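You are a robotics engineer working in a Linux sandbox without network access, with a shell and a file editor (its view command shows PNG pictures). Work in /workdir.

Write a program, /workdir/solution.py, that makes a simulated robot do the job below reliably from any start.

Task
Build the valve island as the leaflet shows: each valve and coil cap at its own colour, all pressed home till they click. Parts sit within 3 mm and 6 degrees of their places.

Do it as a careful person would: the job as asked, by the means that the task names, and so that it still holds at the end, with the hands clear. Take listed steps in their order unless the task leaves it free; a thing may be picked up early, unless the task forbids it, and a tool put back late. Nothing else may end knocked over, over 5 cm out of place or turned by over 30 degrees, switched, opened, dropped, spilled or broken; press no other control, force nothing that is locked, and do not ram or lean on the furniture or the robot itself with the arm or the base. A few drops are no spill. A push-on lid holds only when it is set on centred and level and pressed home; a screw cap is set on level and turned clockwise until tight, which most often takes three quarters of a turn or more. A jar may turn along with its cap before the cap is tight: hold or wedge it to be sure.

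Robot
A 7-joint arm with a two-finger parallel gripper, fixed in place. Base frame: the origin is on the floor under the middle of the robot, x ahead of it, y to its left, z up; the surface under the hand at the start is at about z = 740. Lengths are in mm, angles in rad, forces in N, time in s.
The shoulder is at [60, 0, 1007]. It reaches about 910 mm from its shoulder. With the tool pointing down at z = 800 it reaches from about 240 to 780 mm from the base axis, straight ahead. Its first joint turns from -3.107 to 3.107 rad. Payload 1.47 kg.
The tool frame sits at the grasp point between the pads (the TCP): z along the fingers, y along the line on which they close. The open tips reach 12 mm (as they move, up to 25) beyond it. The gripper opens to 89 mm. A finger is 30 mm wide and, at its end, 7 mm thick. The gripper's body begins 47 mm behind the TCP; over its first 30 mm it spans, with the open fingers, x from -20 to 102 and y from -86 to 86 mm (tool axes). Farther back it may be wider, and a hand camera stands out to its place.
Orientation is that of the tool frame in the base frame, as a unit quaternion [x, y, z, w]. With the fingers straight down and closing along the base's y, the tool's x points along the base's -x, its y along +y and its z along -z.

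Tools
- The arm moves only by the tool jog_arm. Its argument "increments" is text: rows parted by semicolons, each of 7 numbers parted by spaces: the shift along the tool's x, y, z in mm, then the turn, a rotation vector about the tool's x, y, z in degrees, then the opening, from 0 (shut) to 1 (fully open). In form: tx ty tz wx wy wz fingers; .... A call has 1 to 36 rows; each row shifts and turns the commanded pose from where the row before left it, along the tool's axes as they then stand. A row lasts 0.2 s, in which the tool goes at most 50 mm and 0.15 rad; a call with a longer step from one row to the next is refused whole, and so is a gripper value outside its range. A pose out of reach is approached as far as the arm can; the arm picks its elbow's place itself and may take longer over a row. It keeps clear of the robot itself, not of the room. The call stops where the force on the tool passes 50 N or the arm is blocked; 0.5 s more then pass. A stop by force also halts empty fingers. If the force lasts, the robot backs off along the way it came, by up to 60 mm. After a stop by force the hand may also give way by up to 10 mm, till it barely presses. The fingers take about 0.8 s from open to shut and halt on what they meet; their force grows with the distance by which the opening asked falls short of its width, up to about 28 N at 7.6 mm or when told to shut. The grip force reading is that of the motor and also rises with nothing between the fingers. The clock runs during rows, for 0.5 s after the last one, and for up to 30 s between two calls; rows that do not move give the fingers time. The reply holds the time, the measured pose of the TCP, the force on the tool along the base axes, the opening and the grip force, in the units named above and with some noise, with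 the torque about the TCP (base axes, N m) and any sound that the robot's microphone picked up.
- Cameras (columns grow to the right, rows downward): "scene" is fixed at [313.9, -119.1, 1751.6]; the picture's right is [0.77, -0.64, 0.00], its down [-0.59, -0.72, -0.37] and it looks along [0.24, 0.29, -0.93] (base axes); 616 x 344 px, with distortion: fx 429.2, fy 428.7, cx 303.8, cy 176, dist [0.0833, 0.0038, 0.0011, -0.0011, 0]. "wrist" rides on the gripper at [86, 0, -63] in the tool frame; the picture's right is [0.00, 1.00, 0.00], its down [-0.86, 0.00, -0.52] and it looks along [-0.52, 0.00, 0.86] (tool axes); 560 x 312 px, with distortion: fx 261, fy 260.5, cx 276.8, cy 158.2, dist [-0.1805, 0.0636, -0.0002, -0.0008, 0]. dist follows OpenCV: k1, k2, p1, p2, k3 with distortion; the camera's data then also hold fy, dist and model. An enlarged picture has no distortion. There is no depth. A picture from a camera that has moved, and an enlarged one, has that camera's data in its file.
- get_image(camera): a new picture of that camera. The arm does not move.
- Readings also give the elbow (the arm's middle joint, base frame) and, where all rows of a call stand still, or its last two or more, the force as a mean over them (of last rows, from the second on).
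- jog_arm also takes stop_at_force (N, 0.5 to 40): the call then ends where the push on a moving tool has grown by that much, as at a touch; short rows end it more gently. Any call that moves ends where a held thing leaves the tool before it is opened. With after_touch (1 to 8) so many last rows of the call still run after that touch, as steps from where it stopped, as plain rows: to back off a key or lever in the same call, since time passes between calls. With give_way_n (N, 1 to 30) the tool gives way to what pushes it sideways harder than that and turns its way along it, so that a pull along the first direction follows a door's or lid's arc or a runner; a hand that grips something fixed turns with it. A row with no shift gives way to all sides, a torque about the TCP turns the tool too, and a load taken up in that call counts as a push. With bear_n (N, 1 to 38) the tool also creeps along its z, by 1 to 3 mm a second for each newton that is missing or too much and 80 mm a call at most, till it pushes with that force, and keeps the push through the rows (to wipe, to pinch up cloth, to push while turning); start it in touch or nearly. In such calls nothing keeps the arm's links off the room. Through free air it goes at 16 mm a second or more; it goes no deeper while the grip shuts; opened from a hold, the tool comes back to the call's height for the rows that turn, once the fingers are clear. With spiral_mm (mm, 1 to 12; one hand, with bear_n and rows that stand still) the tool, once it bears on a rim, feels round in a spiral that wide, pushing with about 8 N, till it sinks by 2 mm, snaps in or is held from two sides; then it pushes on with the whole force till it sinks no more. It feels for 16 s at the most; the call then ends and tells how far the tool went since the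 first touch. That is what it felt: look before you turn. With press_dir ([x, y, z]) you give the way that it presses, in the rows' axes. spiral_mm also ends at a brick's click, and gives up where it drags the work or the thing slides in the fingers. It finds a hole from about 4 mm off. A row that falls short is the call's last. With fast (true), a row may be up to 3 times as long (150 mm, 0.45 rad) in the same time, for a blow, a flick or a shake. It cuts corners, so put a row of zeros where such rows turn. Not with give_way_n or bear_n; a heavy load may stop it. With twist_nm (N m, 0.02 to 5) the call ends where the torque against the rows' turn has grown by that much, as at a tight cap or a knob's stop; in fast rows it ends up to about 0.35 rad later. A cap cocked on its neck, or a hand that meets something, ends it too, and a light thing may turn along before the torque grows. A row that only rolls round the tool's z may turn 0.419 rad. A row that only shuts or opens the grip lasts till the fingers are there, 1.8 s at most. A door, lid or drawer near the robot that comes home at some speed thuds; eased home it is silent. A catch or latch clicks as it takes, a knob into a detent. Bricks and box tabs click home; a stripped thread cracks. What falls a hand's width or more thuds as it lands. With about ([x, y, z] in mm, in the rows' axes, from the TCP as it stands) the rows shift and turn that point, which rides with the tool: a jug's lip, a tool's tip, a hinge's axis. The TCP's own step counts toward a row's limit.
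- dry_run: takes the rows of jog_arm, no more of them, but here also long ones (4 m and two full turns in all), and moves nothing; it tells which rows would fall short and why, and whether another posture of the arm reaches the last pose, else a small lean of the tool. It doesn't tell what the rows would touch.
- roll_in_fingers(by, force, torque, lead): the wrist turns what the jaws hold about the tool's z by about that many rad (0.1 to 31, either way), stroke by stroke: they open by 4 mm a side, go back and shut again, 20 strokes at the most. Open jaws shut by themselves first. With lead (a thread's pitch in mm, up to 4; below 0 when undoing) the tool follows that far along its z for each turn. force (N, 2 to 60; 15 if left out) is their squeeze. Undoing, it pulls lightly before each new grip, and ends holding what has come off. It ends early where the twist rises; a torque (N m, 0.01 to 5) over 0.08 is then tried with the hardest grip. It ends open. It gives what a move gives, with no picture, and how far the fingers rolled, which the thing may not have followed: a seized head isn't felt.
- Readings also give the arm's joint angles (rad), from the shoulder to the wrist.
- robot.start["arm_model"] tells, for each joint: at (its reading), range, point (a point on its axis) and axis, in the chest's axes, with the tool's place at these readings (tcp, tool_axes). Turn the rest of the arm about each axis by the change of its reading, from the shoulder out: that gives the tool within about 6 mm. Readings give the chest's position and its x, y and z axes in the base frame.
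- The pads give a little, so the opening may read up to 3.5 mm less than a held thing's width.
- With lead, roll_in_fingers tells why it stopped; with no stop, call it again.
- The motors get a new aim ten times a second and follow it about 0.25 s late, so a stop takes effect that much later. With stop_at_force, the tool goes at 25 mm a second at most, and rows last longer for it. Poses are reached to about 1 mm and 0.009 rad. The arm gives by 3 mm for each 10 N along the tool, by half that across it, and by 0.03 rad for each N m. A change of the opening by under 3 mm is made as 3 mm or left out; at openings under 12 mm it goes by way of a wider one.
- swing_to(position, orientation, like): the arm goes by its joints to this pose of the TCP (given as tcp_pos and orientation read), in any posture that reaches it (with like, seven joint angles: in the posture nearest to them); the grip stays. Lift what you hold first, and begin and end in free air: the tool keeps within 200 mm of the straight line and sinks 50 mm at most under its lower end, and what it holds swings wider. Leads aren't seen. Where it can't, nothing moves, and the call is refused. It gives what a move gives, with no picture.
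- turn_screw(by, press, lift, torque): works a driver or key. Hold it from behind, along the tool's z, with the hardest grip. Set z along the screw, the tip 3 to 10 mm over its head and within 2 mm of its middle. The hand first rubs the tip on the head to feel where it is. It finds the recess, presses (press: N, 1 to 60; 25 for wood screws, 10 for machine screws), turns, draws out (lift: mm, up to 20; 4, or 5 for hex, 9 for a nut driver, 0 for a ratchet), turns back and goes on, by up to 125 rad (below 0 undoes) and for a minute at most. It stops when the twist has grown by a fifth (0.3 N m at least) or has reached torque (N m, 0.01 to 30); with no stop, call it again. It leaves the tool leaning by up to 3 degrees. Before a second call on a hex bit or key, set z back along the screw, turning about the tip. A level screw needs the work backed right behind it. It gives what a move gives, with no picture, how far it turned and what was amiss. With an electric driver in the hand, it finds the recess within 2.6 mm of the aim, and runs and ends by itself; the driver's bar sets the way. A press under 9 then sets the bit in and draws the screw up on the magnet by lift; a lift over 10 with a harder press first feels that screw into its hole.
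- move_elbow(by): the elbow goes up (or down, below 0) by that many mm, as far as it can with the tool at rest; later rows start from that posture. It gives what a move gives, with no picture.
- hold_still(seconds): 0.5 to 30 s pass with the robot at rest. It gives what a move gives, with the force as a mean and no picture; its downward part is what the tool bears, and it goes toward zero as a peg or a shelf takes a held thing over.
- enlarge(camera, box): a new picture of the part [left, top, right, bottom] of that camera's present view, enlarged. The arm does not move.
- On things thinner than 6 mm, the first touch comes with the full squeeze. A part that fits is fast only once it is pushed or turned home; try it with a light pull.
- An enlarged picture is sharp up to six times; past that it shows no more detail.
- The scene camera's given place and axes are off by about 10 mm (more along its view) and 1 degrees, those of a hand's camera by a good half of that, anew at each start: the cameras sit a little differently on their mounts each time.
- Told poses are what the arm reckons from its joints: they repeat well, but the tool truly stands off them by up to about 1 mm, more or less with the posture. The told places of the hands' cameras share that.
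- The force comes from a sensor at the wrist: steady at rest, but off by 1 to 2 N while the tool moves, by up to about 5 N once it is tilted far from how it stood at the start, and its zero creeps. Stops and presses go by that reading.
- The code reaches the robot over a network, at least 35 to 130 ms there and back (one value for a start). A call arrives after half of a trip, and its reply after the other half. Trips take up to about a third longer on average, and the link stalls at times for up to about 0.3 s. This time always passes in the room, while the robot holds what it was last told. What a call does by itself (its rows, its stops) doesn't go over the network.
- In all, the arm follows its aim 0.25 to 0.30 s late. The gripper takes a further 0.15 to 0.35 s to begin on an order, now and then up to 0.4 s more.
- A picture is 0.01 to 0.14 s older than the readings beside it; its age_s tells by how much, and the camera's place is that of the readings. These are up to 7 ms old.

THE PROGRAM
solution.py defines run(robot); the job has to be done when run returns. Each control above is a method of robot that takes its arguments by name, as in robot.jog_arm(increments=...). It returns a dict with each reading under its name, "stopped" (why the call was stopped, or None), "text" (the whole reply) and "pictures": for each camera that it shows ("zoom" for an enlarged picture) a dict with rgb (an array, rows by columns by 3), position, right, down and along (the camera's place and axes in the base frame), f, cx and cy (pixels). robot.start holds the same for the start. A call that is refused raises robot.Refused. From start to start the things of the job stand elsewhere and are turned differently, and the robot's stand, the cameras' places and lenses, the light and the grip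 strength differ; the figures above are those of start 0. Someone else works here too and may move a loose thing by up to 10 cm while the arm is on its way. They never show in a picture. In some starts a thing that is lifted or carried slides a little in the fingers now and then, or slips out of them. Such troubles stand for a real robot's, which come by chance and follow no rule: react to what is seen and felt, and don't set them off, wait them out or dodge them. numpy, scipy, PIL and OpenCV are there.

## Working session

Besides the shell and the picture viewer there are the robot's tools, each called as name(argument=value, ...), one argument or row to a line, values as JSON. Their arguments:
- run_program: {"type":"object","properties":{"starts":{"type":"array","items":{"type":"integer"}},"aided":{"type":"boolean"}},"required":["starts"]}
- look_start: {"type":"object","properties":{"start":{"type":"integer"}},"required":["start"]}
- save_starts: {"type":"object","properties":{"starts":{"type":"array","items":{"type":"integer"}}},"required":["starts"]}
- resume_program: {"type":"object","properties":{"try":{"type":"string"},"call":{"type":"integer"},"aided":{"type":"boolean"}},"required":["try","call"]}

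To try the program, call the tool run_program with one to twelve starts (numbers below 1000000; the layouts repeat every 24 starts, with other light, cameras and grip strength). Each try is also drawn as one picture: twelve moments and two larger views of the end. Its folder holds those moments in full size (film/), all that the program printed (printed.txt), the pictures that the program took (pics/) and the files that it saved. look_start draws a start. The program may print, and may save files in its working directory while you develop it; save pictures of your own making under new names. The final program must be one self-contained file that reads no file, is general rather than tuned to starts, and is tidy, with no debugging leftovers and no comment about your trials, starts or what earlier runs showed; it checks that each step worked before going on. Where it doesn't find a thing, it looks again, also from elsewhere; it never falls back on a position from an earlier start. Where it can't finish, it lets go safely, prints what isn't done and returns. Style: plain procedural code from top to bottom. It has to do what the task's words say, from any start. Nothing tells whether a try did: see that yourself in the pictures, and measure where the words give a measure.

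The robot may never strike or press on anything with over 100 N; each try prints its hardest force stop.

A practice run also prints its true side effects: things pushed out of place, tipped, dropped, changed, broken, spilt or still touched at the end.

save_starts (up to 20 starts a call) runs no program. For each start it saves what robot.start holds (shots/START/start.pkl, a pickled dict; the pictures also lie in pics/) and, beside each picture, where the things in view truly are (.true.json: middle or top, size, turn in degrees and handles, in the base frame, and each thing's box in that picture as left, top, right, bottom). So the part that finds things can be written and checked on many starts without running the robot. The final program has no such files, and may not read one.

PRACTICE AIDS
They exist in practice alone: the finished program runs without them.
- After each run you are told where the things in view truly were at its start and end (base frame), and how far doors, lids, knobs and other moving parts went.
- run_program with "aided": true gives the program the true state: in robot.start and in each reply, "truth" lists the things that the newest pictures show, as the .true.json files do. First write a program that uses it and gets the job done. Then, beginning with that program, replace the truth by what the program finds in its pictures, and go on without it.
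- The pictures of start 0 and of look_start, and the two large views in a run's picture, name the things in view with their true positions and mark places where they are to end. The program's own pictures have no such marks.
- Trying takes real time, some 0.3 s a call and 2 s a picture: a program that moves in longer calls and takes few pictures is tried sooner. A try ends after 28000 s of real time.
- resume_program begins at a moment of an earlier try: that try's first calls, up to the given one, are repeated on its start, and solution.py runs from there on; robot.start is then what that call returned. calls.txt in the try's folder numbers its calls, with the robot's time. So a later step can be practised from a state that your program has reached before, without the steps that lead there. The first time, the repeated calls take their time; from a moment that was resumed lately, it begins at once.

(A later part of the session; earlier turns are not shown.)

```bash
cd /workdir; cp solution.py final_b.py; sed -n 1,420p solution.py
```

```text
"""Builds the valve island: four valves, four coils, four caps, two silencers and the inlet elbow.

The wrist camera is calibrated on the manifold's holes, and each part is found by fitting its shape to the pictures.
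A part goes to its seat by the cheapest grip that keeps clear of the room, by way of the table where it has to be
taken anew, and is pressed till it clicks. It counts as home once the camera has measured it there.
"""

from contextlib import suppress
from functools import cache
from types import SimpleNamespace as Bag

import cv2
import numpy as np
from scipy import ndimage
from scipy.linalg import block_diag
from scipy.optimize import least_squares
from scipy.spatial import ConvexHull
from scipy.spatial.transform import Rotation

X, Y, Z = np.eye(3)


class Stuck(Exception):
    """A step that did not work out; the caller tries it another way or gives up."""


# ---------------------------------------------------------------- poses (4 x 4 matrices, mm)

def unit(v):
    v = np.asarray(v, float)
    return v / np.maximum(np.linalg.norm(v, axis=-1, keepdims=True), 1e-9)


def pose(rotation=np.eye(3), place=(0, 0, 0)):
    """One pose, or a stack of them, from rotation matrices and places."""
    rotation, place = np.asarray(rotation, float), np.asarray(place, float)
    out = np.zeros(np.broadcast_shapes(rotation.shape[:-2], place.shape[:-1]) + (4, 4))
    out[..., :3, :3], out[..., :3, 3], out[..., 3, 3] = rotation, place, 1
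    return out


def turn(axis, degrees):
    return Rotation.from_rotvec(np.radians(degrees)[..., None] * unit(axis)).as_matrix()


def inverse(p):
    back = np.swapaxes(p[..., :3, :3], -1, -2)
    return pose(back, -(back @ p[..., :3, 3:])[..., 0])


def carry(p, points):
    """Points given in the frame of p (or of each p of a stack), in the outer frame."""
    points = np.asarray(points, float)
    if points.ndim == 1:
        return p[..., :3, :3] @ points + p[..., :3, 3]
    return points @ np.swapaxes(p[..., :3, :3], -1, -2) + p[..., None, :3, 3]


def shifted(p, shift):
    return pose(p[..., :3, :3], p[..., :3, 3] + shift)


def nudged(p, step):
    """p shifted by step[:3] and turned by the rotation vector step[3:], both in its own axes."""
    return p @ pose(Rotation.from_rotvec(step[3:]).as_matrix(), step[:3])


def step_between(a, b):
    """The step with which nudged() takes a to b."""
    d = inverse(a) @ b
    return np.r_[d[:3, 3], Rotation.from_matrix(d[:3, :3]).as_rotvec()]


def frame_along(z, x):
    """The rotation with this z axis whose x axis lies nearest to x."""
    z = unit(z)
    y = unit(np.cross(z, x))
    return np.stack([np.cross(y, z), y, np.broadcast_to(z, y.shape)], axis=-1)


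def heading(degrees):
    angle = np.radians(degrees)
    return np.stack([np.cos(angle), np.sin(angle), 0 * angle], axis=-1)


def bearing_of(vector):
    return np.degrees(np.arctan2(vector[..., 1], vector[..., 0]))


def grid(*axes):
    return np.stack(np.meshgrid(*axes, indexing="ij"), axis=-1).reshape(-1, len(axes)).astype(float)


# ---------------------------------------------------------------- shapes, as unions of convex solids

def solid(corners, material):
    hull = ConvexHull(corners)
    return Bag(corners=hull.points[hull.vertices], hull=hull, material=material, springy=False, thin=False,
               planes=np.unique(hull.equations.round(5), axis=0))


def marked(body, **marks):
    """A solid that is springy (no hold for the fingers) or thin (a part need not rest on it)."""
    return Bag(**{**vars(body), **marks})


def block(material, xs, ys, zs):
    return solid(grid(xs, ys, zs), material)


def lathe(material, profile, place=(0, 0, 0), axis=Z, sides=20):
    """A round (or, with six sides, hexagonal) solid from (height, diameter) pairs along an axis."""
    rim = heading(np.arange(sides) * 360 / sides + 90) / 2 * (1.008 if sides > 6 else 1)
    corners = np.concatenate([rim * diameter + Z * height for height, diameter in profile])
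    return solid(carry(pose(frame_along(axis, X), place), corners), material)


def depth_inside(body, points):
    return -(points @ body.planes[:, :3].T + body.planes[:, 3]).max(-1)


def shape(solids, spacing):
    """Solids with points spread over their edges and their faces, about spacing apart."""
    edges, faces = [], []
    for index, body in enumerate(solids):
        hull, normals = body.hull, body.hull.equations[:, :3]
        for f, (triangle, neighbours) in enumerate(zip(hull.simplices, hull.neighbors)):
            for k, g in enumerate(neighbours):
                if g > f and normals[f] @ normals[g] < 0.9999:
                    a, b = hull.points[np.delete(triangle, k)]
                    length = np.linalg.norm(b - a)
                    count = int(np.ceil(length / spacing))
                    edges += [[*(a + (b - a) * (i + 0.5) / count), *unit(b - a), *normals[f], *normals[g],
                               length / count, index] for i in range(count)]
        a, b, c = hull.points[hull.simplices].transpose(1, 0, 2)
        areas = np.cumsum(np.linalg.norm(np.cross(b - a, c - a), axis=1) / 2)
        count = int(np.ceil(areas[-1] / (2 * spacing) ** 2)) + 8
        order = np.arange(count) + 0.5
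        f = np.searchsorted(areas, order / count * areas[-1])
        s, t = np.sqrt(order * 0.7548777 % 1)[:, None], (order * 0.5698403 % 1)[:, None]
        points = a[f] + s * (b[f] - a[f] + t * (c[f] - b[f]))
        faces += list(np.c_[points, normals[f], np.full(count, areas[-1] / count), np.full(count, index)])

    def exposed(rows, outward):
        probes = rows[:, :3] + 0.02 * outward
        return rows[np.max([depth_inside(body, probes) for body in solids], axis=0) < 0]

    edges, faces = np.array(edges), np.array(faces)
    edges, faces = exposed(edges, edges[:, 6:9] + edges[:, 9:12]), exposed(faces, faces[:, 3:6])
    corners = np.concatenate([body.corners for body in solids])
    return Bag(solids=solids, corners=corners, middle=(corners.min(0) + corners.max(0)) / 2,
               radius=np.linalg.norm(corners - (corners.min(0) + corners.max(0)) / 2, axis=1).max(),
               edges=Bag(at=edges[:, :3], along=edges[:, 3:6], sides=edges[:, 6:12].reshape(-1, 2, 3),
                         length=edges[:, 12], solid=edges[:, 13].astype(int)),
               faces=Bag(at=faces[:, :3], normal=faces[:, 3:6], area=faces[:, 6], solid=faces[:, 7].astype(int)))


def ray_span(body, origins, directions):
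    """Where rays enter and leave a solid, in multiples of their directions (enter > leave: they miss)."""
    height = origins @ body.planes[:, :3].T + body.planes[:, 3]
    rate = directions @ body.planes[:, :3].T + 1e-9
    t = -height / rate
    return np.where(rate < 0, t, -np.inf).max(-1), np.where(rate > 0, t, np.inf).min(-1)


def hidden(solids, points, eye):
    """Which of the points are hidden from the eye by one of the solids."""
    toward = unit(eye - points)
    out = np.zeros(len(points), bool)
    for body in solids:
        enter, leave = ray_span(body, points, toward)
        out |= leave > np.maximum(enter, 0) + 0.04
    return out


# ---------------------------------------------------------------- the kit, as drawn in the leaflet
# The manifold's frame: origin on its top face, x to the right, y to the back, z up.
# A part's frame lies likewise when it is seated, with its origin on the face that it sits on.

NOMINAL_TABLE = 740.0
MANIFOLD_HEIGHT = 32.0
STATIONS = {"green": -66.0, "blue": -22.0, "red": 22.0, "yellow": 66.0}
HOLES = np.array([(x, y, 0) for x in STATIONS.values() for y in (-16, 16)]
                 + [(-112, 0, 0), (108, -17, 0), (108, 17, 0)], float)


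def peg(diameter, y=0):
    return marked(lathe("brass", [(-9, diameter - 2), (-8, diameter), (1, diameter)], (0, y, 0)), thin=True)


def hole(diameter, z, outward, place=(0, 0, 0)):
    return lathe("hole", [(z - outward, diameter), (z + outward * 0.1, diameter)], place)


def manifold_solids():
    stickers = [block(colour, (x - 20, x + 20), ys, zs) for colour, x in STATIONS.items()
                for ys, zs in (((-47, -34), (-30, -27.9)), ((-32.1, -31), (-19, -3)))]
    screws = [lathe("steel", [(-30, 9), (-24, 9)], place) for place in grid((-120, 114), (-40, 40), (0,))]
    holes = [hole(diameter, 0, 1, place) for place, diameter in zip(HOLES, [6.5, 10.5] * 4 + [10.5, 8.5, 8.5])]
    return [block("alloy", (-132, 126), (-32, 32), (-31, 0)), block("board", (-132, 126), (-48, 48), (-32, -28)),
            *stickers, *screws, *holes]


def board_solids():
    """The board with rails for the valves, and the one with pins for coils and caps."""
    def posts(diameter, height, places):
        return [lathe("white", [(1, diameter), (height, diameter)], (x, y, 0)) for x, y in places]

    plate = block("board", (-76, 76), (-122, 122), (0, 9))
    rails = [block("white", (x - 3, x + 3), (y - 24, y + 24), (1, 20))
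             for x, y in grid((-45.5, -26.5, 26.5, 45.5), (12, -78))]
    return ([plate, *rails, *posts(21, 21, [(0, 94)])],
            [plate, *posts(7.5, 18, grid((-36, 36), (30, 92))), *posts(19, 21, [(0, -90), (50, -90)]),
             *posts(5, 15, [(-50, -32), (0, -32), (50, -32), (-50, -90)])])


def valve_solids(colour):
    return [block(colour, (-11.9, 11.9), (-26.8, 26.8), (0.2, 27.9)), peg(5.5, -16), peg(9.4, 16),
            lathe("steel", [(26, 8.4), (54.2, 8.4)], (0, 10, 0)),
            lathe("steel", [(54, 6.2), (62.2, 6.2), (63, 4.6)], (0, 10, 0)),
            lathe("brass", [(26, 12.7), (32, 12.7)], (0, -18, 0), sides=6),
            lathe("navy", [(26, 9), (36, 9)], (0, -18, 0)), block("label", (-10, 10), (-26.9, -26), (15, 24))]


def coil_solids():
    blades = [marked(block("steel", (x - 2.3, x + 2.3), (13, 19.5), (z - 0.4, z + 0.4)), thin=True)
              for x, z in ((0, 19), (-6, 10), (6, 10))]
    return [block("black", (-12, 12), (-14, 14), (0, 26)), hole(9.6, 26, 1), hole(9.6, 0, -1), *blades,
            block("label", (-10, 10), (-14.1, -13), (9.3, 19))]


def cap_solids(colour):
    return [lathe(colour, [(0, 18.8), (11, 18.8), (14, 15.6)]), hole(6.5, 0, -1)]


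def silencer_solids():
    return [peg(8), lathe("brass", [(0, 17.3), (7, 17.3)], sides=6), lathe("bronze", [(6, 14.8), (26, 12), (27, 10)])]


def elbow_solids():
    collet = marked(lathe("navy", [(10, 12), (23, 12)], (0, 0, 19.5), -Y), springy=True)
    return [peg(10), lathe("brass", [(0, 19.6), (6, 19.6)], sides=6), lathe("black", [(5, 16), (26, 16), (28, 12)]),
            lathe("black", [(0, 13.3), (20.2, 13.3)], (0, 0, 19.5), -Y), collet]


# ---------------------------------------------------------------- the arm's kinematics

def read_arm(start):
    model = start["arm_model"]
    chest = pose(np.array(start["chest axes"]).T, start["chest position"])
    axes = unit(np.array(model["axis"]) @ chest[:3, :3].T)
    tool = pose(Rotation.from_matrix(np.array(model["tool_axes"]).T).as_matrix(), model["tcp"])
    return Bag(at=np.array(model["at"]), limits=np.array(model["range"]), axes=axes,
               points=carry(chest, model["point"]), tool=chest @ tool,
               cross=np.array([np.cross(np.eye(3), axis) for axis in axes]))


def arm_frames(arm, joints):
    """A point on each joint, its axis and the tool's pose, for a stack of postures."""
    rotation, place = np.tile(np.eye(3), (len(joints), 1, 1)), np.zeros((len(joints), 3))
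    points, axes = [], []
    for j, cross in enumerate(arm.cross):
        points.append(rotation @ arm.points[j] + place)
        axes.append(rotation @ arm.axes[j])
        angle = (joints[:, j] - arm.at[j])[:, None, None]
        rotation = rotation @ (np.eye(3) + np.sin(angle) * cross + (1 - np.cos(angle)) * (cross @ cross))
        place = points[-1] - rotation @ arm.points[j]
    return np.stack(points, 1), np.stack(axes, 1), pose(rotation, place) @ arm.tool


def solve_joints(arm, goals, joints, swivel=None, margin=1.0, rounds=30):
    """Postures for a stack of tool poses, begun from the given ones, and which of them are good.

    A good posture reaches its pose, is neither stretched out nor leaning back, and has a margin in every joint.
    With swivel, the third joint is drawn toward that angle, which sets the elbow's place.
    """
    joints = np.array(np.broadcast_to(joints, (len(goals), 7)))
    for step in range(rounds):
        points, axes, tool = arm_frames(arm, joints)
        twist = Rotation.from_matrix(goals[:, :3, :3] @ np.swapaxes(tool[:, :3, :3], 1, 2)).as_rotvec()
        error = np.c_[(goals[:, :3, 3] - tool[:, :3, 3]) / 300, twist]
        rates = np.concatenate([np.cross(axes, tool[:, None, :3, 3] - points) / 300, axes], axis=2)
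        pull = np.zeros_like(joints)
        if swivel is not None and step < rounds - 4:
            pull[:, 2] = 0.6 * (swivel - joints[:, 2])
        square = np.swapaxes(rates, 1, 2) @ rates
        wanted = error - (pull[:, None] @ rates)[:, 0]
        change = pull + (rates @ np.linalg.solve(square + 0.002 * np.eye(6), wanted[..., None]))[..., 0]
        joints += change / np.maximum(1, np.abs(change).max(1, keepdims=True) / 0.5)
        joints[:, 1::2] = np.clip(joints[:, 1::2], *arm.limits[1::2].T)
    joints[:, ::2] = (joints[:, ::2] + np.pi) % (2 * np.pi) - np.pi
    room = np.minimum(joints - arm.limits[:, 0], arm.limits[:, 1] - joints).min(1)
    bent = np.linalg.eigvalsh(square)[:, 0]
    good = (np.abs(error).max(1) < 0.002) & (room > 0.15 * margin) & (bent > 0.008 * margin)
    return joints, good & (joints[:, 1] > -0.7)


# ---------------------------------------------------------------- the hand's shape and the room around it

FULL_GAP = 88.8
CLEARANCES = (0, 1, 4, 8, 18, 70)
BARE, TIGHT, ROOMY, BODY, SWING, LINK = range(6)
MAP_CORNER, MAP_SIZE = np.array([-520, -330]), np.array([1160, 680])
SKY = 2000.0
SWING_FLOOR = 60.0


def tip_reach(gap):
    """How far the fingertips stand beyond the TCP. The fingers swing on parallel links."""
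    return np.sqrt(55 ** 2 - (gap / 2 - 9) ** 2) - 30.0


@cache
def hand_shape(shut, opened):
    """The hand in the tool's frame, with all that its fingers sweep between two gaps."""
    def slab(side, *outline):
        return solid([(s * x, side * y, z) for x, y, z in outline for s in (-1, 1)], "hand")

    inner, outer, tip, back = shut / 2, opened / 2, tip_reach(shut), tip_reach(opened) - 38
    fingers = [slab(side, (15, inner, tip), (15, outer + 7, tip), (15, inner, back), (15, outer + 7, back),
                    (9, outer + 13, tip - 9), (9, outer + 18, back)) for side in (-1, 1)]
    links = [slab(side, (14, inner + 2, back), (14, outer + 18, back), (15, outer + 50, back - 24),
                  (15, outer + 50, back - 42), (15, 12, -50), (15, 45, -95))
             for side in (-1, 1)]
    body = [solid([*grid((-22, 22), (-46, 46), (-47,)), *grid((-35, 35), (-50, 50), (-90, -155))], "hand"),
            block("hand", (-55, -30), (-17, 17), (-125, -80)),
            block("hand", (72, 104), (-24, 24), (-100, -61)),
            solid([*grid((72, 104), (-14, 14), (-98,)), *grid((30,), (-14, 14), (-110, -155))], "hand"),
            lathe("hand", [(-155, 90), (-225, 90)], sides=8)]
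    fine, rough = shape(fingers, 2.4), shape(links + body, 7)
    fine, rough = [np.concatenate([s.corners, s.edges.at, s.faces.at]) for s in (fine, rough)]
    return Bag(fingers=fingers + links, solids=fingers + links + body, points=np.concatenate([fine, rough]),
               levels=np.repeat([TIGHT, BODY], [len(fine), len(rough)]))


def footprint(corners, size):
    """The cells of a map that a convex set of corners (given in cells) covers."""
    border = cv2.convexHull(np.round(corners[:, 1::-1] * 16).astype(np.int32))
    return cv2.fillConvexPoly(np.zeros(size, np.uint8), border, 1, shift=4)


def height_map(job, things):
    """The heights of things (solids and their pose) in the manifold's frame, in cells of 1 mm."""
    heights = np.full(MAP_SIZE, -MANIFOLD_HEIGHT, np.float32)
    for solids, placed in things:
        to_map = shifted(inverse(job.manifold) @ placed, [*-MAP_CORNER, 0])
        for body in solids:
            corners = carry(to_map, body.corners)
            low, high = np.clip([corners.min(0)[:2], corners.max(0)[:2] + 2], 0, MAP_SIZE).astype(int)
            cells = grid(*map(range, low, high), [0])
            enter, leave = ray_span(body, carry(inverse(to_map), cells), to_map[2, :3])
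            window = heights[low[0]:high[0], low[1]:high[1]]
            np.maximum(window, np.where(enter < leave, leave, -np.inf).reshape(window.shape), out=window)
    return heights


def as_room(job, layers):
    return Bag(layers=np.array(layers, np.float32), to_cells=shifted(inverse(job.manifold), [*(0.5 - MAP_CORNER), 0]))


def make_room(job, heights):
    """A height map, grown by each of the clearances."""
    layers, grown = [], 0
    for clearance in CLEARANCES:
        while grown < clearance:
            step = clearance - grown if clearance - grown > 20 else min(5, clearance - grown)
            form = cv2.MORPH_RECT if step > 20 else cv2.MORPH_ELLIPSE
            heights, grown = cv2.dilate(heights, cv2.getStructuringElement(form, (2 * step + 1,) * 2)), grown + step
        layers.append(heights + clearance)
    layers[SWING] = np.maximum(layers[SWING], SWING_FLOOR)
    return as_room(job, layers)


def placed_parts(job, without=None):
    return [(part.kind.solids, part.pose) for part in job.parts if part.pose is not None and part is not without]


def room_of(job, things):
    """The room with its fixtures, all that is foreign, and these things."""
    return make_room(job, np.maximum(job.standing, height_map(job, things)))


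def in_batches(poses, points):
    """For one batch of the poses after the other: its slice, and x, y and z of the points in each of its poses."""
    frames, points = poses[:, :3].astype(np.float32), np.c_[points, np.ones(len(points))].astype(np.float32)
    size = 300000 // len(points) + 1
    for first in range(0, len(frames), size):
        yield np.s_[first:first + size], np.swapaxes(frames[first:first + size], 0, 1) @ points.T


def intrusion(room, poses, points, levels):
    """For each pose, how far it has to rise till all its points are clear (below 0: they are)."""
    out = np.zeros(len(poses))
    for batch, (x, y, z) in in_batches(room.to_cells @ poses, points):
        x, y = (np.clip(v, 0, size - 1).astype(np.int32) for v, size in zip((x, y), MAP_SIZE))
        out[batch] = (room.layers.take((levels * MAP_SIZE[0] + x) * MAP_SIZE[1] + y) - z).max(1)
    return out


def arm_intrusion(job, room, joints):
    """How far the forearm and the wrist come too near to the room, for a stack of postures."""
    points, _, _ = arm_frames(job.arm, joints)
    elbow, wrist, flange = points[:, 3], points[:, 5], points[:, 6]
    along = [elbow + share * (wrist - elbow) for share in np.linspace(0, 1, 6)] + [flange]
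    places = pose(place=np.stack(along, 1).reshape(-1, 3))
    return intrusion(room, places, np.zeros((1, 3)), LINK).reshape(len(joints), -1).max(1)


# ---------------------------------------------------------------- moving

def listen(job, reply):
    """A click, however late it comes, is that of the part last pressed."""
    if job.pressed and ("snap" in reply["text"] or "click" in reply["text"]):
        job.pressed.clicked = True
    return reply


def note(job, reply):
    """Takes in the readings of a reply."""
    job.tool = pose(Rotation.from_quat(reply["orientation"]).as_matrix(), reply["tcp_pos"])
```

run_program(
  starts=[240,241,242,243,244,245],
)

```text
start 240: the program ran to its end; ended at 1488 s after 936 calls; force stops 0; side effects: none; picture: runs/043_start240/film.png
truly, at the start (base frame, mm): solenoid coil middle [674.0, -2.0, 753.0], turned 163.0 degrees; solenoid coil middle [574.0, -181.0, 762.0], turned 101.0 degrees; solenoid coil middle [707.0, 57.0, 753.0], turned 10.0 degrees; solenoid coil middle [760.0, -143.0, 753.0], turned 95.0 degrees; green valve middle [432.0, 437.0, 752.0], turned -67.0 degrees; green coil cap middle [525.0, -98.0, 756.0], turned -82.0 degrees; blue valve middle [410.0, 277.0, 752.0], turned 23.0 degrees; blue coil cap middle [532.0, -148.0, 756.0], turned -82.0 degrees; red valve middle [599.0, 409.0, 787.0], turned -90.0 degrees; red coil cap middle [539.0, -197.0, 756.0], turned -82.0 degrees; yellow valve middle [599.0, 337.0, 787.0], turned -90.0 degrees; yellow coil cap middle [664.0, 91.0, 747.0], turned 32.0 degrees; bronze silencer middle [504.0, 47.0, 747.0], turned 136.0 degrees; bronze silencer middle [533.0, 118.0, 751.0], turned 1.0 degrees; inlet elbow middle [604.0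, 281.0, 749.0], turned -46.0 degrees; coil board middle [564.0, -143.0, 750.0], turned -82.0 degrees
truly, at the end (base frame, mm): solenoid coil middle [587.0, 110.0, 813.0], turned -90.0 degrees; solenoid coil middle [587.0, 66.0, 813.0], turned -90.0 degrees; solenoid coil middle [587.0, 197.0, 813.0], turned -90.0 degrees; solenoid coil middle [587.0, 153.0, 813.0], turned -90.0 degrees; green valve middle [577.0, 197.0, 799.0], turned -90.0 degrees; green coil cap middle [587.0, 197.0, 834.0], turned -19.0 degrees; blue valve middle [577.0, 153.0, 799.0], turned -90.0 degrees; blue coil cap middle [587.0, 153.0, 834.0], turned -60.0 degrees; red valve middle [577.0, 109.0, 799.0], turned -90.0 degrees; red coil cap middle [587.0, 109.0, 834.0], turned -31.0 degrees; yellow valve middle [577.0, 65.0, 799.0], turned -90.0 degrees; yellow coil cap middle [587.0, 65.0, 834.0], turned 84.0 degrees; bronze silencer middle [594.0, 23.0, 780.0], turned -149.0 degrees; bronze silencer middle [560.0, 23.0, 780.0], turned 150.0 degrees; inlet elbow middle [572.0, 243.0, 781.0], turned -91.0 degrees; valve board middle [587.0, 373.0, 750.0], turned -90.0 degrees
red valve: the part has shifted in the fingers
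coil: the part is not where it was
silencer: the hand met something, or lost what it held
The valve island is built.

start 241: the program ran to its end; ended at 1518 s after 943 calls; force stops 0; side effects: none; picture: runs/043_start241/film.png
truly, at the start (base frame, mm): solenoid coil middle [577.0, -407.0, 762.0], turned 4.0 degrees; solenoid coil middle [505.0, -441.0, 762.0], turned -12.0 degrees; solenoid coil middle [582.0, -508.0, 752.0], turned 114.0 degrees; solenoid coil middle [511.0, -524.0, 762.0], turned -123.0 degrees; green valve middle [827.0, 58.0, 763.0], turned 42.0 degrees; green coil cap middle [463.0, -343.0, 756.0], turned -140.0 degrees; blue valve middle [699.0, -81.0, 752.0], turned -94.0 degrees; blue coil cap middle [465.0, -396.0, 756.0], turned -96.0 degrees; red valve middle [884.0, -41.0, 787.0], turned -127.0 degrees; red coil cap middle [428.0, -429.0, 756.0], turned 156.0 degrees; yellow valve middle [828.0, -137.0, 762.0], turned -127.0 degrees; yellow coil cap middle [474.0, -268.0, 749.0], turned -31.0 degrees; bronze silencer middle [502.0, -229.0, 747.0], turned -120.0 degrees; bronze silencer middle [331.0, -402.0, 747.0], turned -125.0 degrees; inlet elbow middle [531.0, -144.0, 749.0], turned 141.0 degrees; coil board middle [482.0, -403.0, 750.0], turned -137.0 degrees
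truly, at the end (base frame, mm): solenoid coil middle [664.0, -236.0, 813.0], turned -135.0 degrees; solenoid coil middle [603.0, -299.0, 813.0], turned -135.0 degrees; solenoid coil middle [696.0, -205.0, 813.0], turned -136.0 degrees; solenoid coil middle [634.0, -267.0, 813.0], turned -135.0 degrees; green valve middle [689.0, -198.0, 799.0], turned -135.0 degrees; green coil cap middle [696.0, -205.0, 834.0], turned -135.0 degrees; blue valve middle [657.0, -229.0, 799.0], turned -135.0 degrees; blue coil cap middle [664.0, -236.0, 835.0], turned -91.0 degrees; red valve middle [626.0, -260.0, 799.0], turned -135.0 degrees; red coil cap middle [633.0, -267.0, 834.0], turned -138.0 degrees; yellow valve middle [595.0, -291.0, 799.0], turned -135.0 degrees; yellow coil cap middle [603.0, -299.0, 834.0], turned 113.0 degrees; bronze silencer middle [554.0, -309.0, 780.0], turned 105.0 degrees; bronze silencer middle [578.0, -333.0, 780.0], turned 164.0 degrees; inlet elbow middle [717.0, -162.0, 781.0], turned -133.0 degrees; coil board middle [482.0, -403.0, 750.0], turned -137.0 degrees
coil: it does not look right under its cap
The valve island is built.

start 242: the program ran to its end; ended at 1446 s after 927 calls; force stops 0; side effects: none; picture: runs/043_start242/film.png
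truly, at the start (base frame, mm): solenoid coil middle [599.0, 24.0, 762.0], turned -85.0 degrees; solenoid coil middle [632.0, -52.0, 762.0], turned -178.0 degrees; solenoid coil middle [677.0, 253.0, 753.0], turned 120.0 degrees; solenoid coil middle [749.0, -28.0, 752.0], turned -36.0 degrees; green valve middle [346.0, 440.0, 760.0], turned -157.0 degrees; green coil cap middle [532.0, 168.0, 751.0], turned 103.0 degrees; blue valve middle [400.0, 334.0, 761.0], turned -110.0 degrees; blue coil cap middle [549.0, 36.0, 756.0], turned -118.0 degrees; red valve middle [521.0, 532.0, 762.0], turned 48.0 degrees; red coil cap middle [564.0, -105.0, 756.0], turned -137.0 degrees; yellow valve middle [549.0, 454.0, 761.0], turned 150.0 degrees; yellow coil cap middle [421.0, 85.0, 747.0], turned 176.0 degrees; bronze silencer middle [687.0, -17.0, 756.0], turned -127.0 degrees; bronze silencer middle [613.0, 95.0, 747.0], turned 95.0 degrees; inlet elbow middle [595.0, 550.0, 751.0], turned 101.0 degrees; coil board middle [600.0, -34.0, 750.0], turned -92.0 degrees
truly, at the end (base frame, mm): solenoid coil middle [587.0, 254.0, 813.0], turned -90.0 degrees; solenoid coil middle [587.0, 209.0, 813.0], turned -90.0 degrees; solenoid coil middle [587.0, 165.0, 813.0], turned -90.0 degrees; solenoid coil middle [587.0, 297.0, 813.0], turned -91.0 degrees; green valve middle [577.0, 297.0, 799.0], turned -90.0 degrees; green coil cap middle [587.0, 297.0, 834.0], turned -46.0 degrees; blue valve middle [577.0, 253.0, 799.0], turned -90.0 degrees; blue coil cap middle [587.0, 253.0, 834.0], turned -83.0 degrees; red valve middle [577.0, 209.0, 799.0], turned -90.0 degrees; red coil cap middle [587.0, 209.0, 834.0], turned 158.0 degrees; yellow valve middle [577.0, 165.0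, 799.0], turned -90.0 degrees; yellow coil cap middle [587.0, 165.0, 834.0], turned -177.0 degrees; bronze silencer middle [594.0, 123.0, 780.0], turned 148.0 degrees; bronze silencer middle [560.0, 123.0, 780.0], turned 153.0 degrees; inlet elbow middle [571.0, 343.0, 781.0], turned -89.0 degrees; valve board middle [476.0, 457.0, 750.0], turned -67.0 degrees
coil: the hand met something, or lost what it held
blue cap: the part is not where it was
The valve island is built.

start 243: the program ran to its end; ended at 1280 s after 800 calls; force stops 0; side effects: none; picture: runs/043_start243/film.png
truly, at the start (base frame, mm): solenoid coil middle [617.0, -19.0, 762.0], turned -90.0 degrees; solenoid coil middle [630.0, -62.0, 762.0], turned -112.0 degrees; solenoid coil middle [679.0, -19.0, 762.0], turned -90.0 degrees; solenoid coil middle [647.0, -149.0, 757.0], turned 72.0 degrees; green valve middle [457.0, 465.0, 764.0], turned 107.0 degrees; green coil cap middle [456.0, 101.0, 747.0], turned 31.0 degrees; blue valve middle [494.0, 297.0, 752.0], turned 27.0 degrees; blue coil cap middle [532.0, -90.0, 756.0], turned -72.0 degrees; red valve middle [581.0, 505.0, 763.0], turned 106.0 degrees; red coil cap middle [516.0, -162.0, 747.0], turned 4.0 degrees; yellow valve middle [584.0, 407.0, 787.0], turned -73.0 degrees; yellow coil cap middle [348.0, 20.0, 747.0], turned -128.0 degrees; bronze silencer middle [716.0, 62.0, 747.0], turned -151.0 degrees; bronze silencer middle [506.0, 134.0, 747.0], turned 178.0 degrees; inlet elbow middle [522.0, 492.0, 758.0], turned 3.0 degrees; valve board middle [562.0, 438.0, 750.0], turned -73.0 degrees
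truly, at the end (base frame, mm): solenoid coil middle [586.0, 159.0, 813.0], turned -90.0 degrees; solenoid coil middle [587.0, 115.0, 813.0], turned -90.0 degrees; solenoid coil middle [587.0, 203.0, 813.0], turned -90.0 degrees; solenoid coil middle [586.0, 248.0, 813.0], turned -90.0 degrees; green valve middle [577.0, 247.0, 799.0], turned -90.0 degrees; green coil cap middle [587.0, 247.0, 834.0], turned 29.0 degrees; blue valve middle [577.0, 203.0, 799.0], turned -90.0 degrees; blue coil cap middle [587.0, 203.0, 834.0], turned -39.0 degrees; red valve middle [577.0, 159.0, 799.0], turned -90.0 degrees; red coil cap middle [587.0, 159.0, 834.0], turned -29.0 degrees; yellow valve middle [577.0, 115.0, 799.0], turned -90.0 degrees; yellow coil cap middle [587.0, 115.0, 834.0], turned -67.0 degrees; bronze silencer middle [594.0, 73.0, 780.0], turned -150.0 degrees; bronze silencer middle [560.0, 73.0, 780.0], turned 150.0 degrees; inlet elbow middle [572.0, 293.0, 781.0], turned -92.0 degrees; coil board middle [587.0, -55.0, 750.0], turned -90.0 degrees
The valve island is built.

start 244: the program ran to its end; ended at 1362 s after 856 calls; force stops 0; side effects: none; picture: runs/043_start244/film.png
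truly, at the start (base frame, mm): solenoid coil middle [131.0, -617.0, 762.0], turned 180.0 degrees; solenoid coil middle [-14.0, -637.0, 753.0], turned -96.0 degrees; solenoid coil middle [210.0, -683.0, 753.0], turned 123.0 degrees; solenoid coil middle [36.0, -768.0, 753.0], turned 49.0 degrees; green valve middle [583.0, -362.0, 756.0], turned 84.0 degrees; green coil cap middle [145.0, -555.0, 756.0], turned 180.0 degrees; blue valve middle [484.0, -426.0, 758.0], turned 174.0 degrees; blue coil cap middle [95.0, -555.0, 756.0], turned 180.0 degrees; red valve middle [644.0, -500.0, 763.0], turned -6.0 degrees; red coil cap middle [-9.0, -417.0, 747.0], turned -3.0 degrees; yellow valve middle [526.0, -568.0, 761.0], turned 132.0 degrees; yellow coil cap middle [108.0, -454.0, 749.0], turned 0.0 degrees; bronze silencer middle [372.0, -497.0, 747.0], turned 92.0 degrees; bronze silencer middle [58.0, -594.0, 756.0], turned 104.0 degrees; inlet elbow middle [339.0, -468.0, 758.0], turned -122.0 degrees; stop tube middle [-100.0, -512.0, 759.0], turned -180.0 degrees
truly, at the end (base frame, mm): solenoid coil middle [353.0, -587.0, 813.0], turned 180.0 degrees; solenoid coil middle [397.0, -587.0, 813.0], turned 179.0 degrees; solenoid coil middle [265.0, -587.0, 813.0], turned 180.0 degrees; solenoid coil middle [309.0, -587.0, 813.0], turned -178.0 degrees; green valve middle [397.0, -577.0, 799.0], turned 180.0 degrees; green coil cap middle [397.0, -587.0, 834.0], turned -125.0 degrees; blue valve middle [353.0, -577.0, 799.0], turned -180.0 degrees; blue coil cap middle [353.0, -587.0, 834.0], turned -138.0 degrees; red valve middle [309.0, -577.0, 799.0], turned 180.0 degrees; red coil cap middle [309.0, -587.0, 834.0], turned 42.0 degrees; yellow valve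 middle [265.0, -577.0, 799.0], turned -180.0 degrees; yellow coil cap middle [265.0, -587.0, 834.0], turned -112.0 degrees; bronze silencer middle [223.0, -594.0, 780.0], turned 122.0 degrees; bronze silencer middle [223.0, -560.0, 780.0], turned 59.0 degrees; inlet elbow middle [443.0, -572.0, 781.0], turned -180.0 degrees; valve board middle [571.0, -505.0, 750.0], turned 174.0 degrees
The valve island is built.

start 245: the program ran to its end; ended at 1394 s after 854 calls; force stops 0; side effects: none; picture: runs/043_start245/film.png
truly, at the start (base frame, mm): solenoid coil middle [595.0, -26.0, 762.0], turned -122.0 degrees; solenoid coil middle [603.0, -120.0, 762.0], turned -2.0 degrees; solenoid coil middle [717.0, 123.0, 753.0], turned -147.0 degrees; solenoid coil middle [649.0, -130.0, 762.0], turned -166.0 degrees; green valve middle [502.0, 516.0, 757.0], turned 91.0 degrees; green coil cap middle [555.0, -5.0, 756.0], turned -90.0 degrees; blue valve middle [423.0, 404.0, 752.0], turned 1.0 degrees; blue coil cap middle [555.0, -55.0, 756.0], turned -90.0 degrees; red valve middle [584.0, 513.0, 756.0], turned 34.0 degrees; red coil cap middle [445.0, -153.0, 747.0], turned 155.0 degrees; yellow valve middle [607.0, 387.0, 787.0], turned -88.0 degrees; yellow coil cap middle [386.0, -57.0, 747.0], turned 21.0 degrees; bronze silencer middle [483.0, 100.0, 747.0], turned 52.0 degrees; bronze silencer middle [437.0, 115.0, 747.0], turned 147.0 degrees; inlet elbow middle [706.0, 319.0, 758.0], turned 80.0 degrees; stop tube middle [512.0, -250.0, 759.0], turned -90.0 degrees
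truly, at the end (base frame, mm): solenoid coil middle [587.0, 203.0, 813.0], turned -90.0 degrees; solenoid coil middle [587.0, 159.0, 813.0], turned -90.0 degrees; solenoid coil middle [586.0, 115.0, 813.0], turned -90.0 degrees; solenoid coil middle [587.0, 247.0, 813.0], turned -90.0 degrees; green valve middle [577.0, 247.0, 799.0], turned -90.0 degrees; green coil cap middle [587.0, 247.0, 834.0], turned -55.0 degrees; blue valve middle [577.0, 203.0, 799.0], turned -90.0 degrees; blue coil cap middle [587.0, 203.0, 834.0], turned -72.0 degrees; red valve middle [577.0, 159.0, 799.0], turned -90.0 degrees; red coil cap middle [587.0, 159.0, 834.0], turned -167.0 degrees; yellow valve middle [577.0, 115.0, 799.0], turned -90.0 degrees; yellow coil cap middle [587.0, 115.0, 834.0], turned -13.0 degrees; bronze silencer middle [594.0, 73.0, 780.0], turned -150.0 degrees; bronze silencer middle [560.0, 73.0, 780.0], turned 150.0 degrees; inlet elbow middle [572.0, 293.0, 781.0], turned -89.0 degrees; coil board middle [587.0, -55.0, 750.0], turned -90.0 degrees
red valve: the hand met something, or lost what it held
The valve island is built.
```

View /workdir/runs/043_start241/film.png

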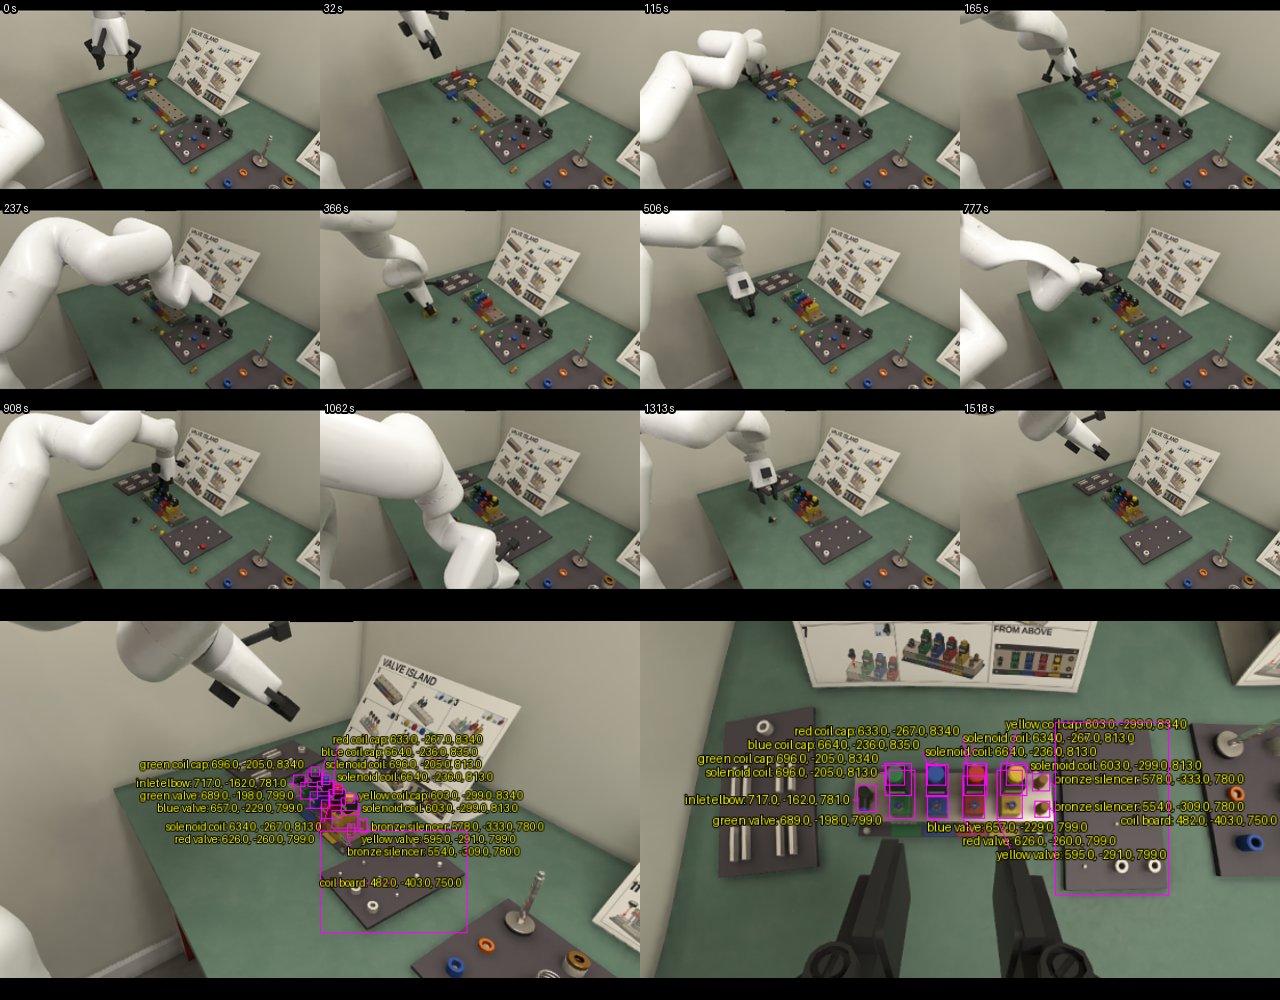

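```bash
cd /workdir; ls runs/043_start241 runs/043_start241/film; head -20 runs/043_start241/calls.txt; grep -c -i "snap\|click" runs/043_start24*/calls.txt; grep -i -c thud runs/043_start24*/calls.txt
```

```text
runs/043_start241:
calls.txt
film
film.png
pics
printed.txt
solution.py

runs/043_start241/film:
00_0s.png
01_32s.png
02_115s.png
03_165s.png
04_237s.png
05_366s.png
06_506s.png
07_777s.png
08_908s.png
09_1062s.png
10_1313s.png
11_1518s.png
1 3.4 s swing_to
2 3.5 s enlarge
3 5.6 s swing_to
4 5.6 s enlarge
5 8.2 s swing_to
6 8.3 s enlarge
7 11.1 s swing_to
8 13.8 s swing_to
9 13.9 s enlarge
10 17.0 s swing_to
11 17.1 s enlarge
12 20.1 s swing_to
13 20.2 s enlarge
14 20.3 s enlarge
15 20.4 s enlarge
16 20.5 s enlarge
17 20.6 s enlarge
18 22.2 s swing_to
19 22.3 s enlarge
20 22.4 s enlarge
runs/043_start240/calls.txt:0
runs/043_start241/calls.txt:0
runs/043_start242/calls.txt:0
runs/043_start243/calls.txt:0
runs/043_start244/calls.txt:0
runs/043_start245/calls.txt:0
runs/043_start240/calls.txt:0
runs/043_start241/calls.txt:0
runs/043_start242/calls.txt:0
runs/043_start243/calls.txt:0
runs/043_start244/calls.txt:0
runs/043_start245/calls.txt:0
```

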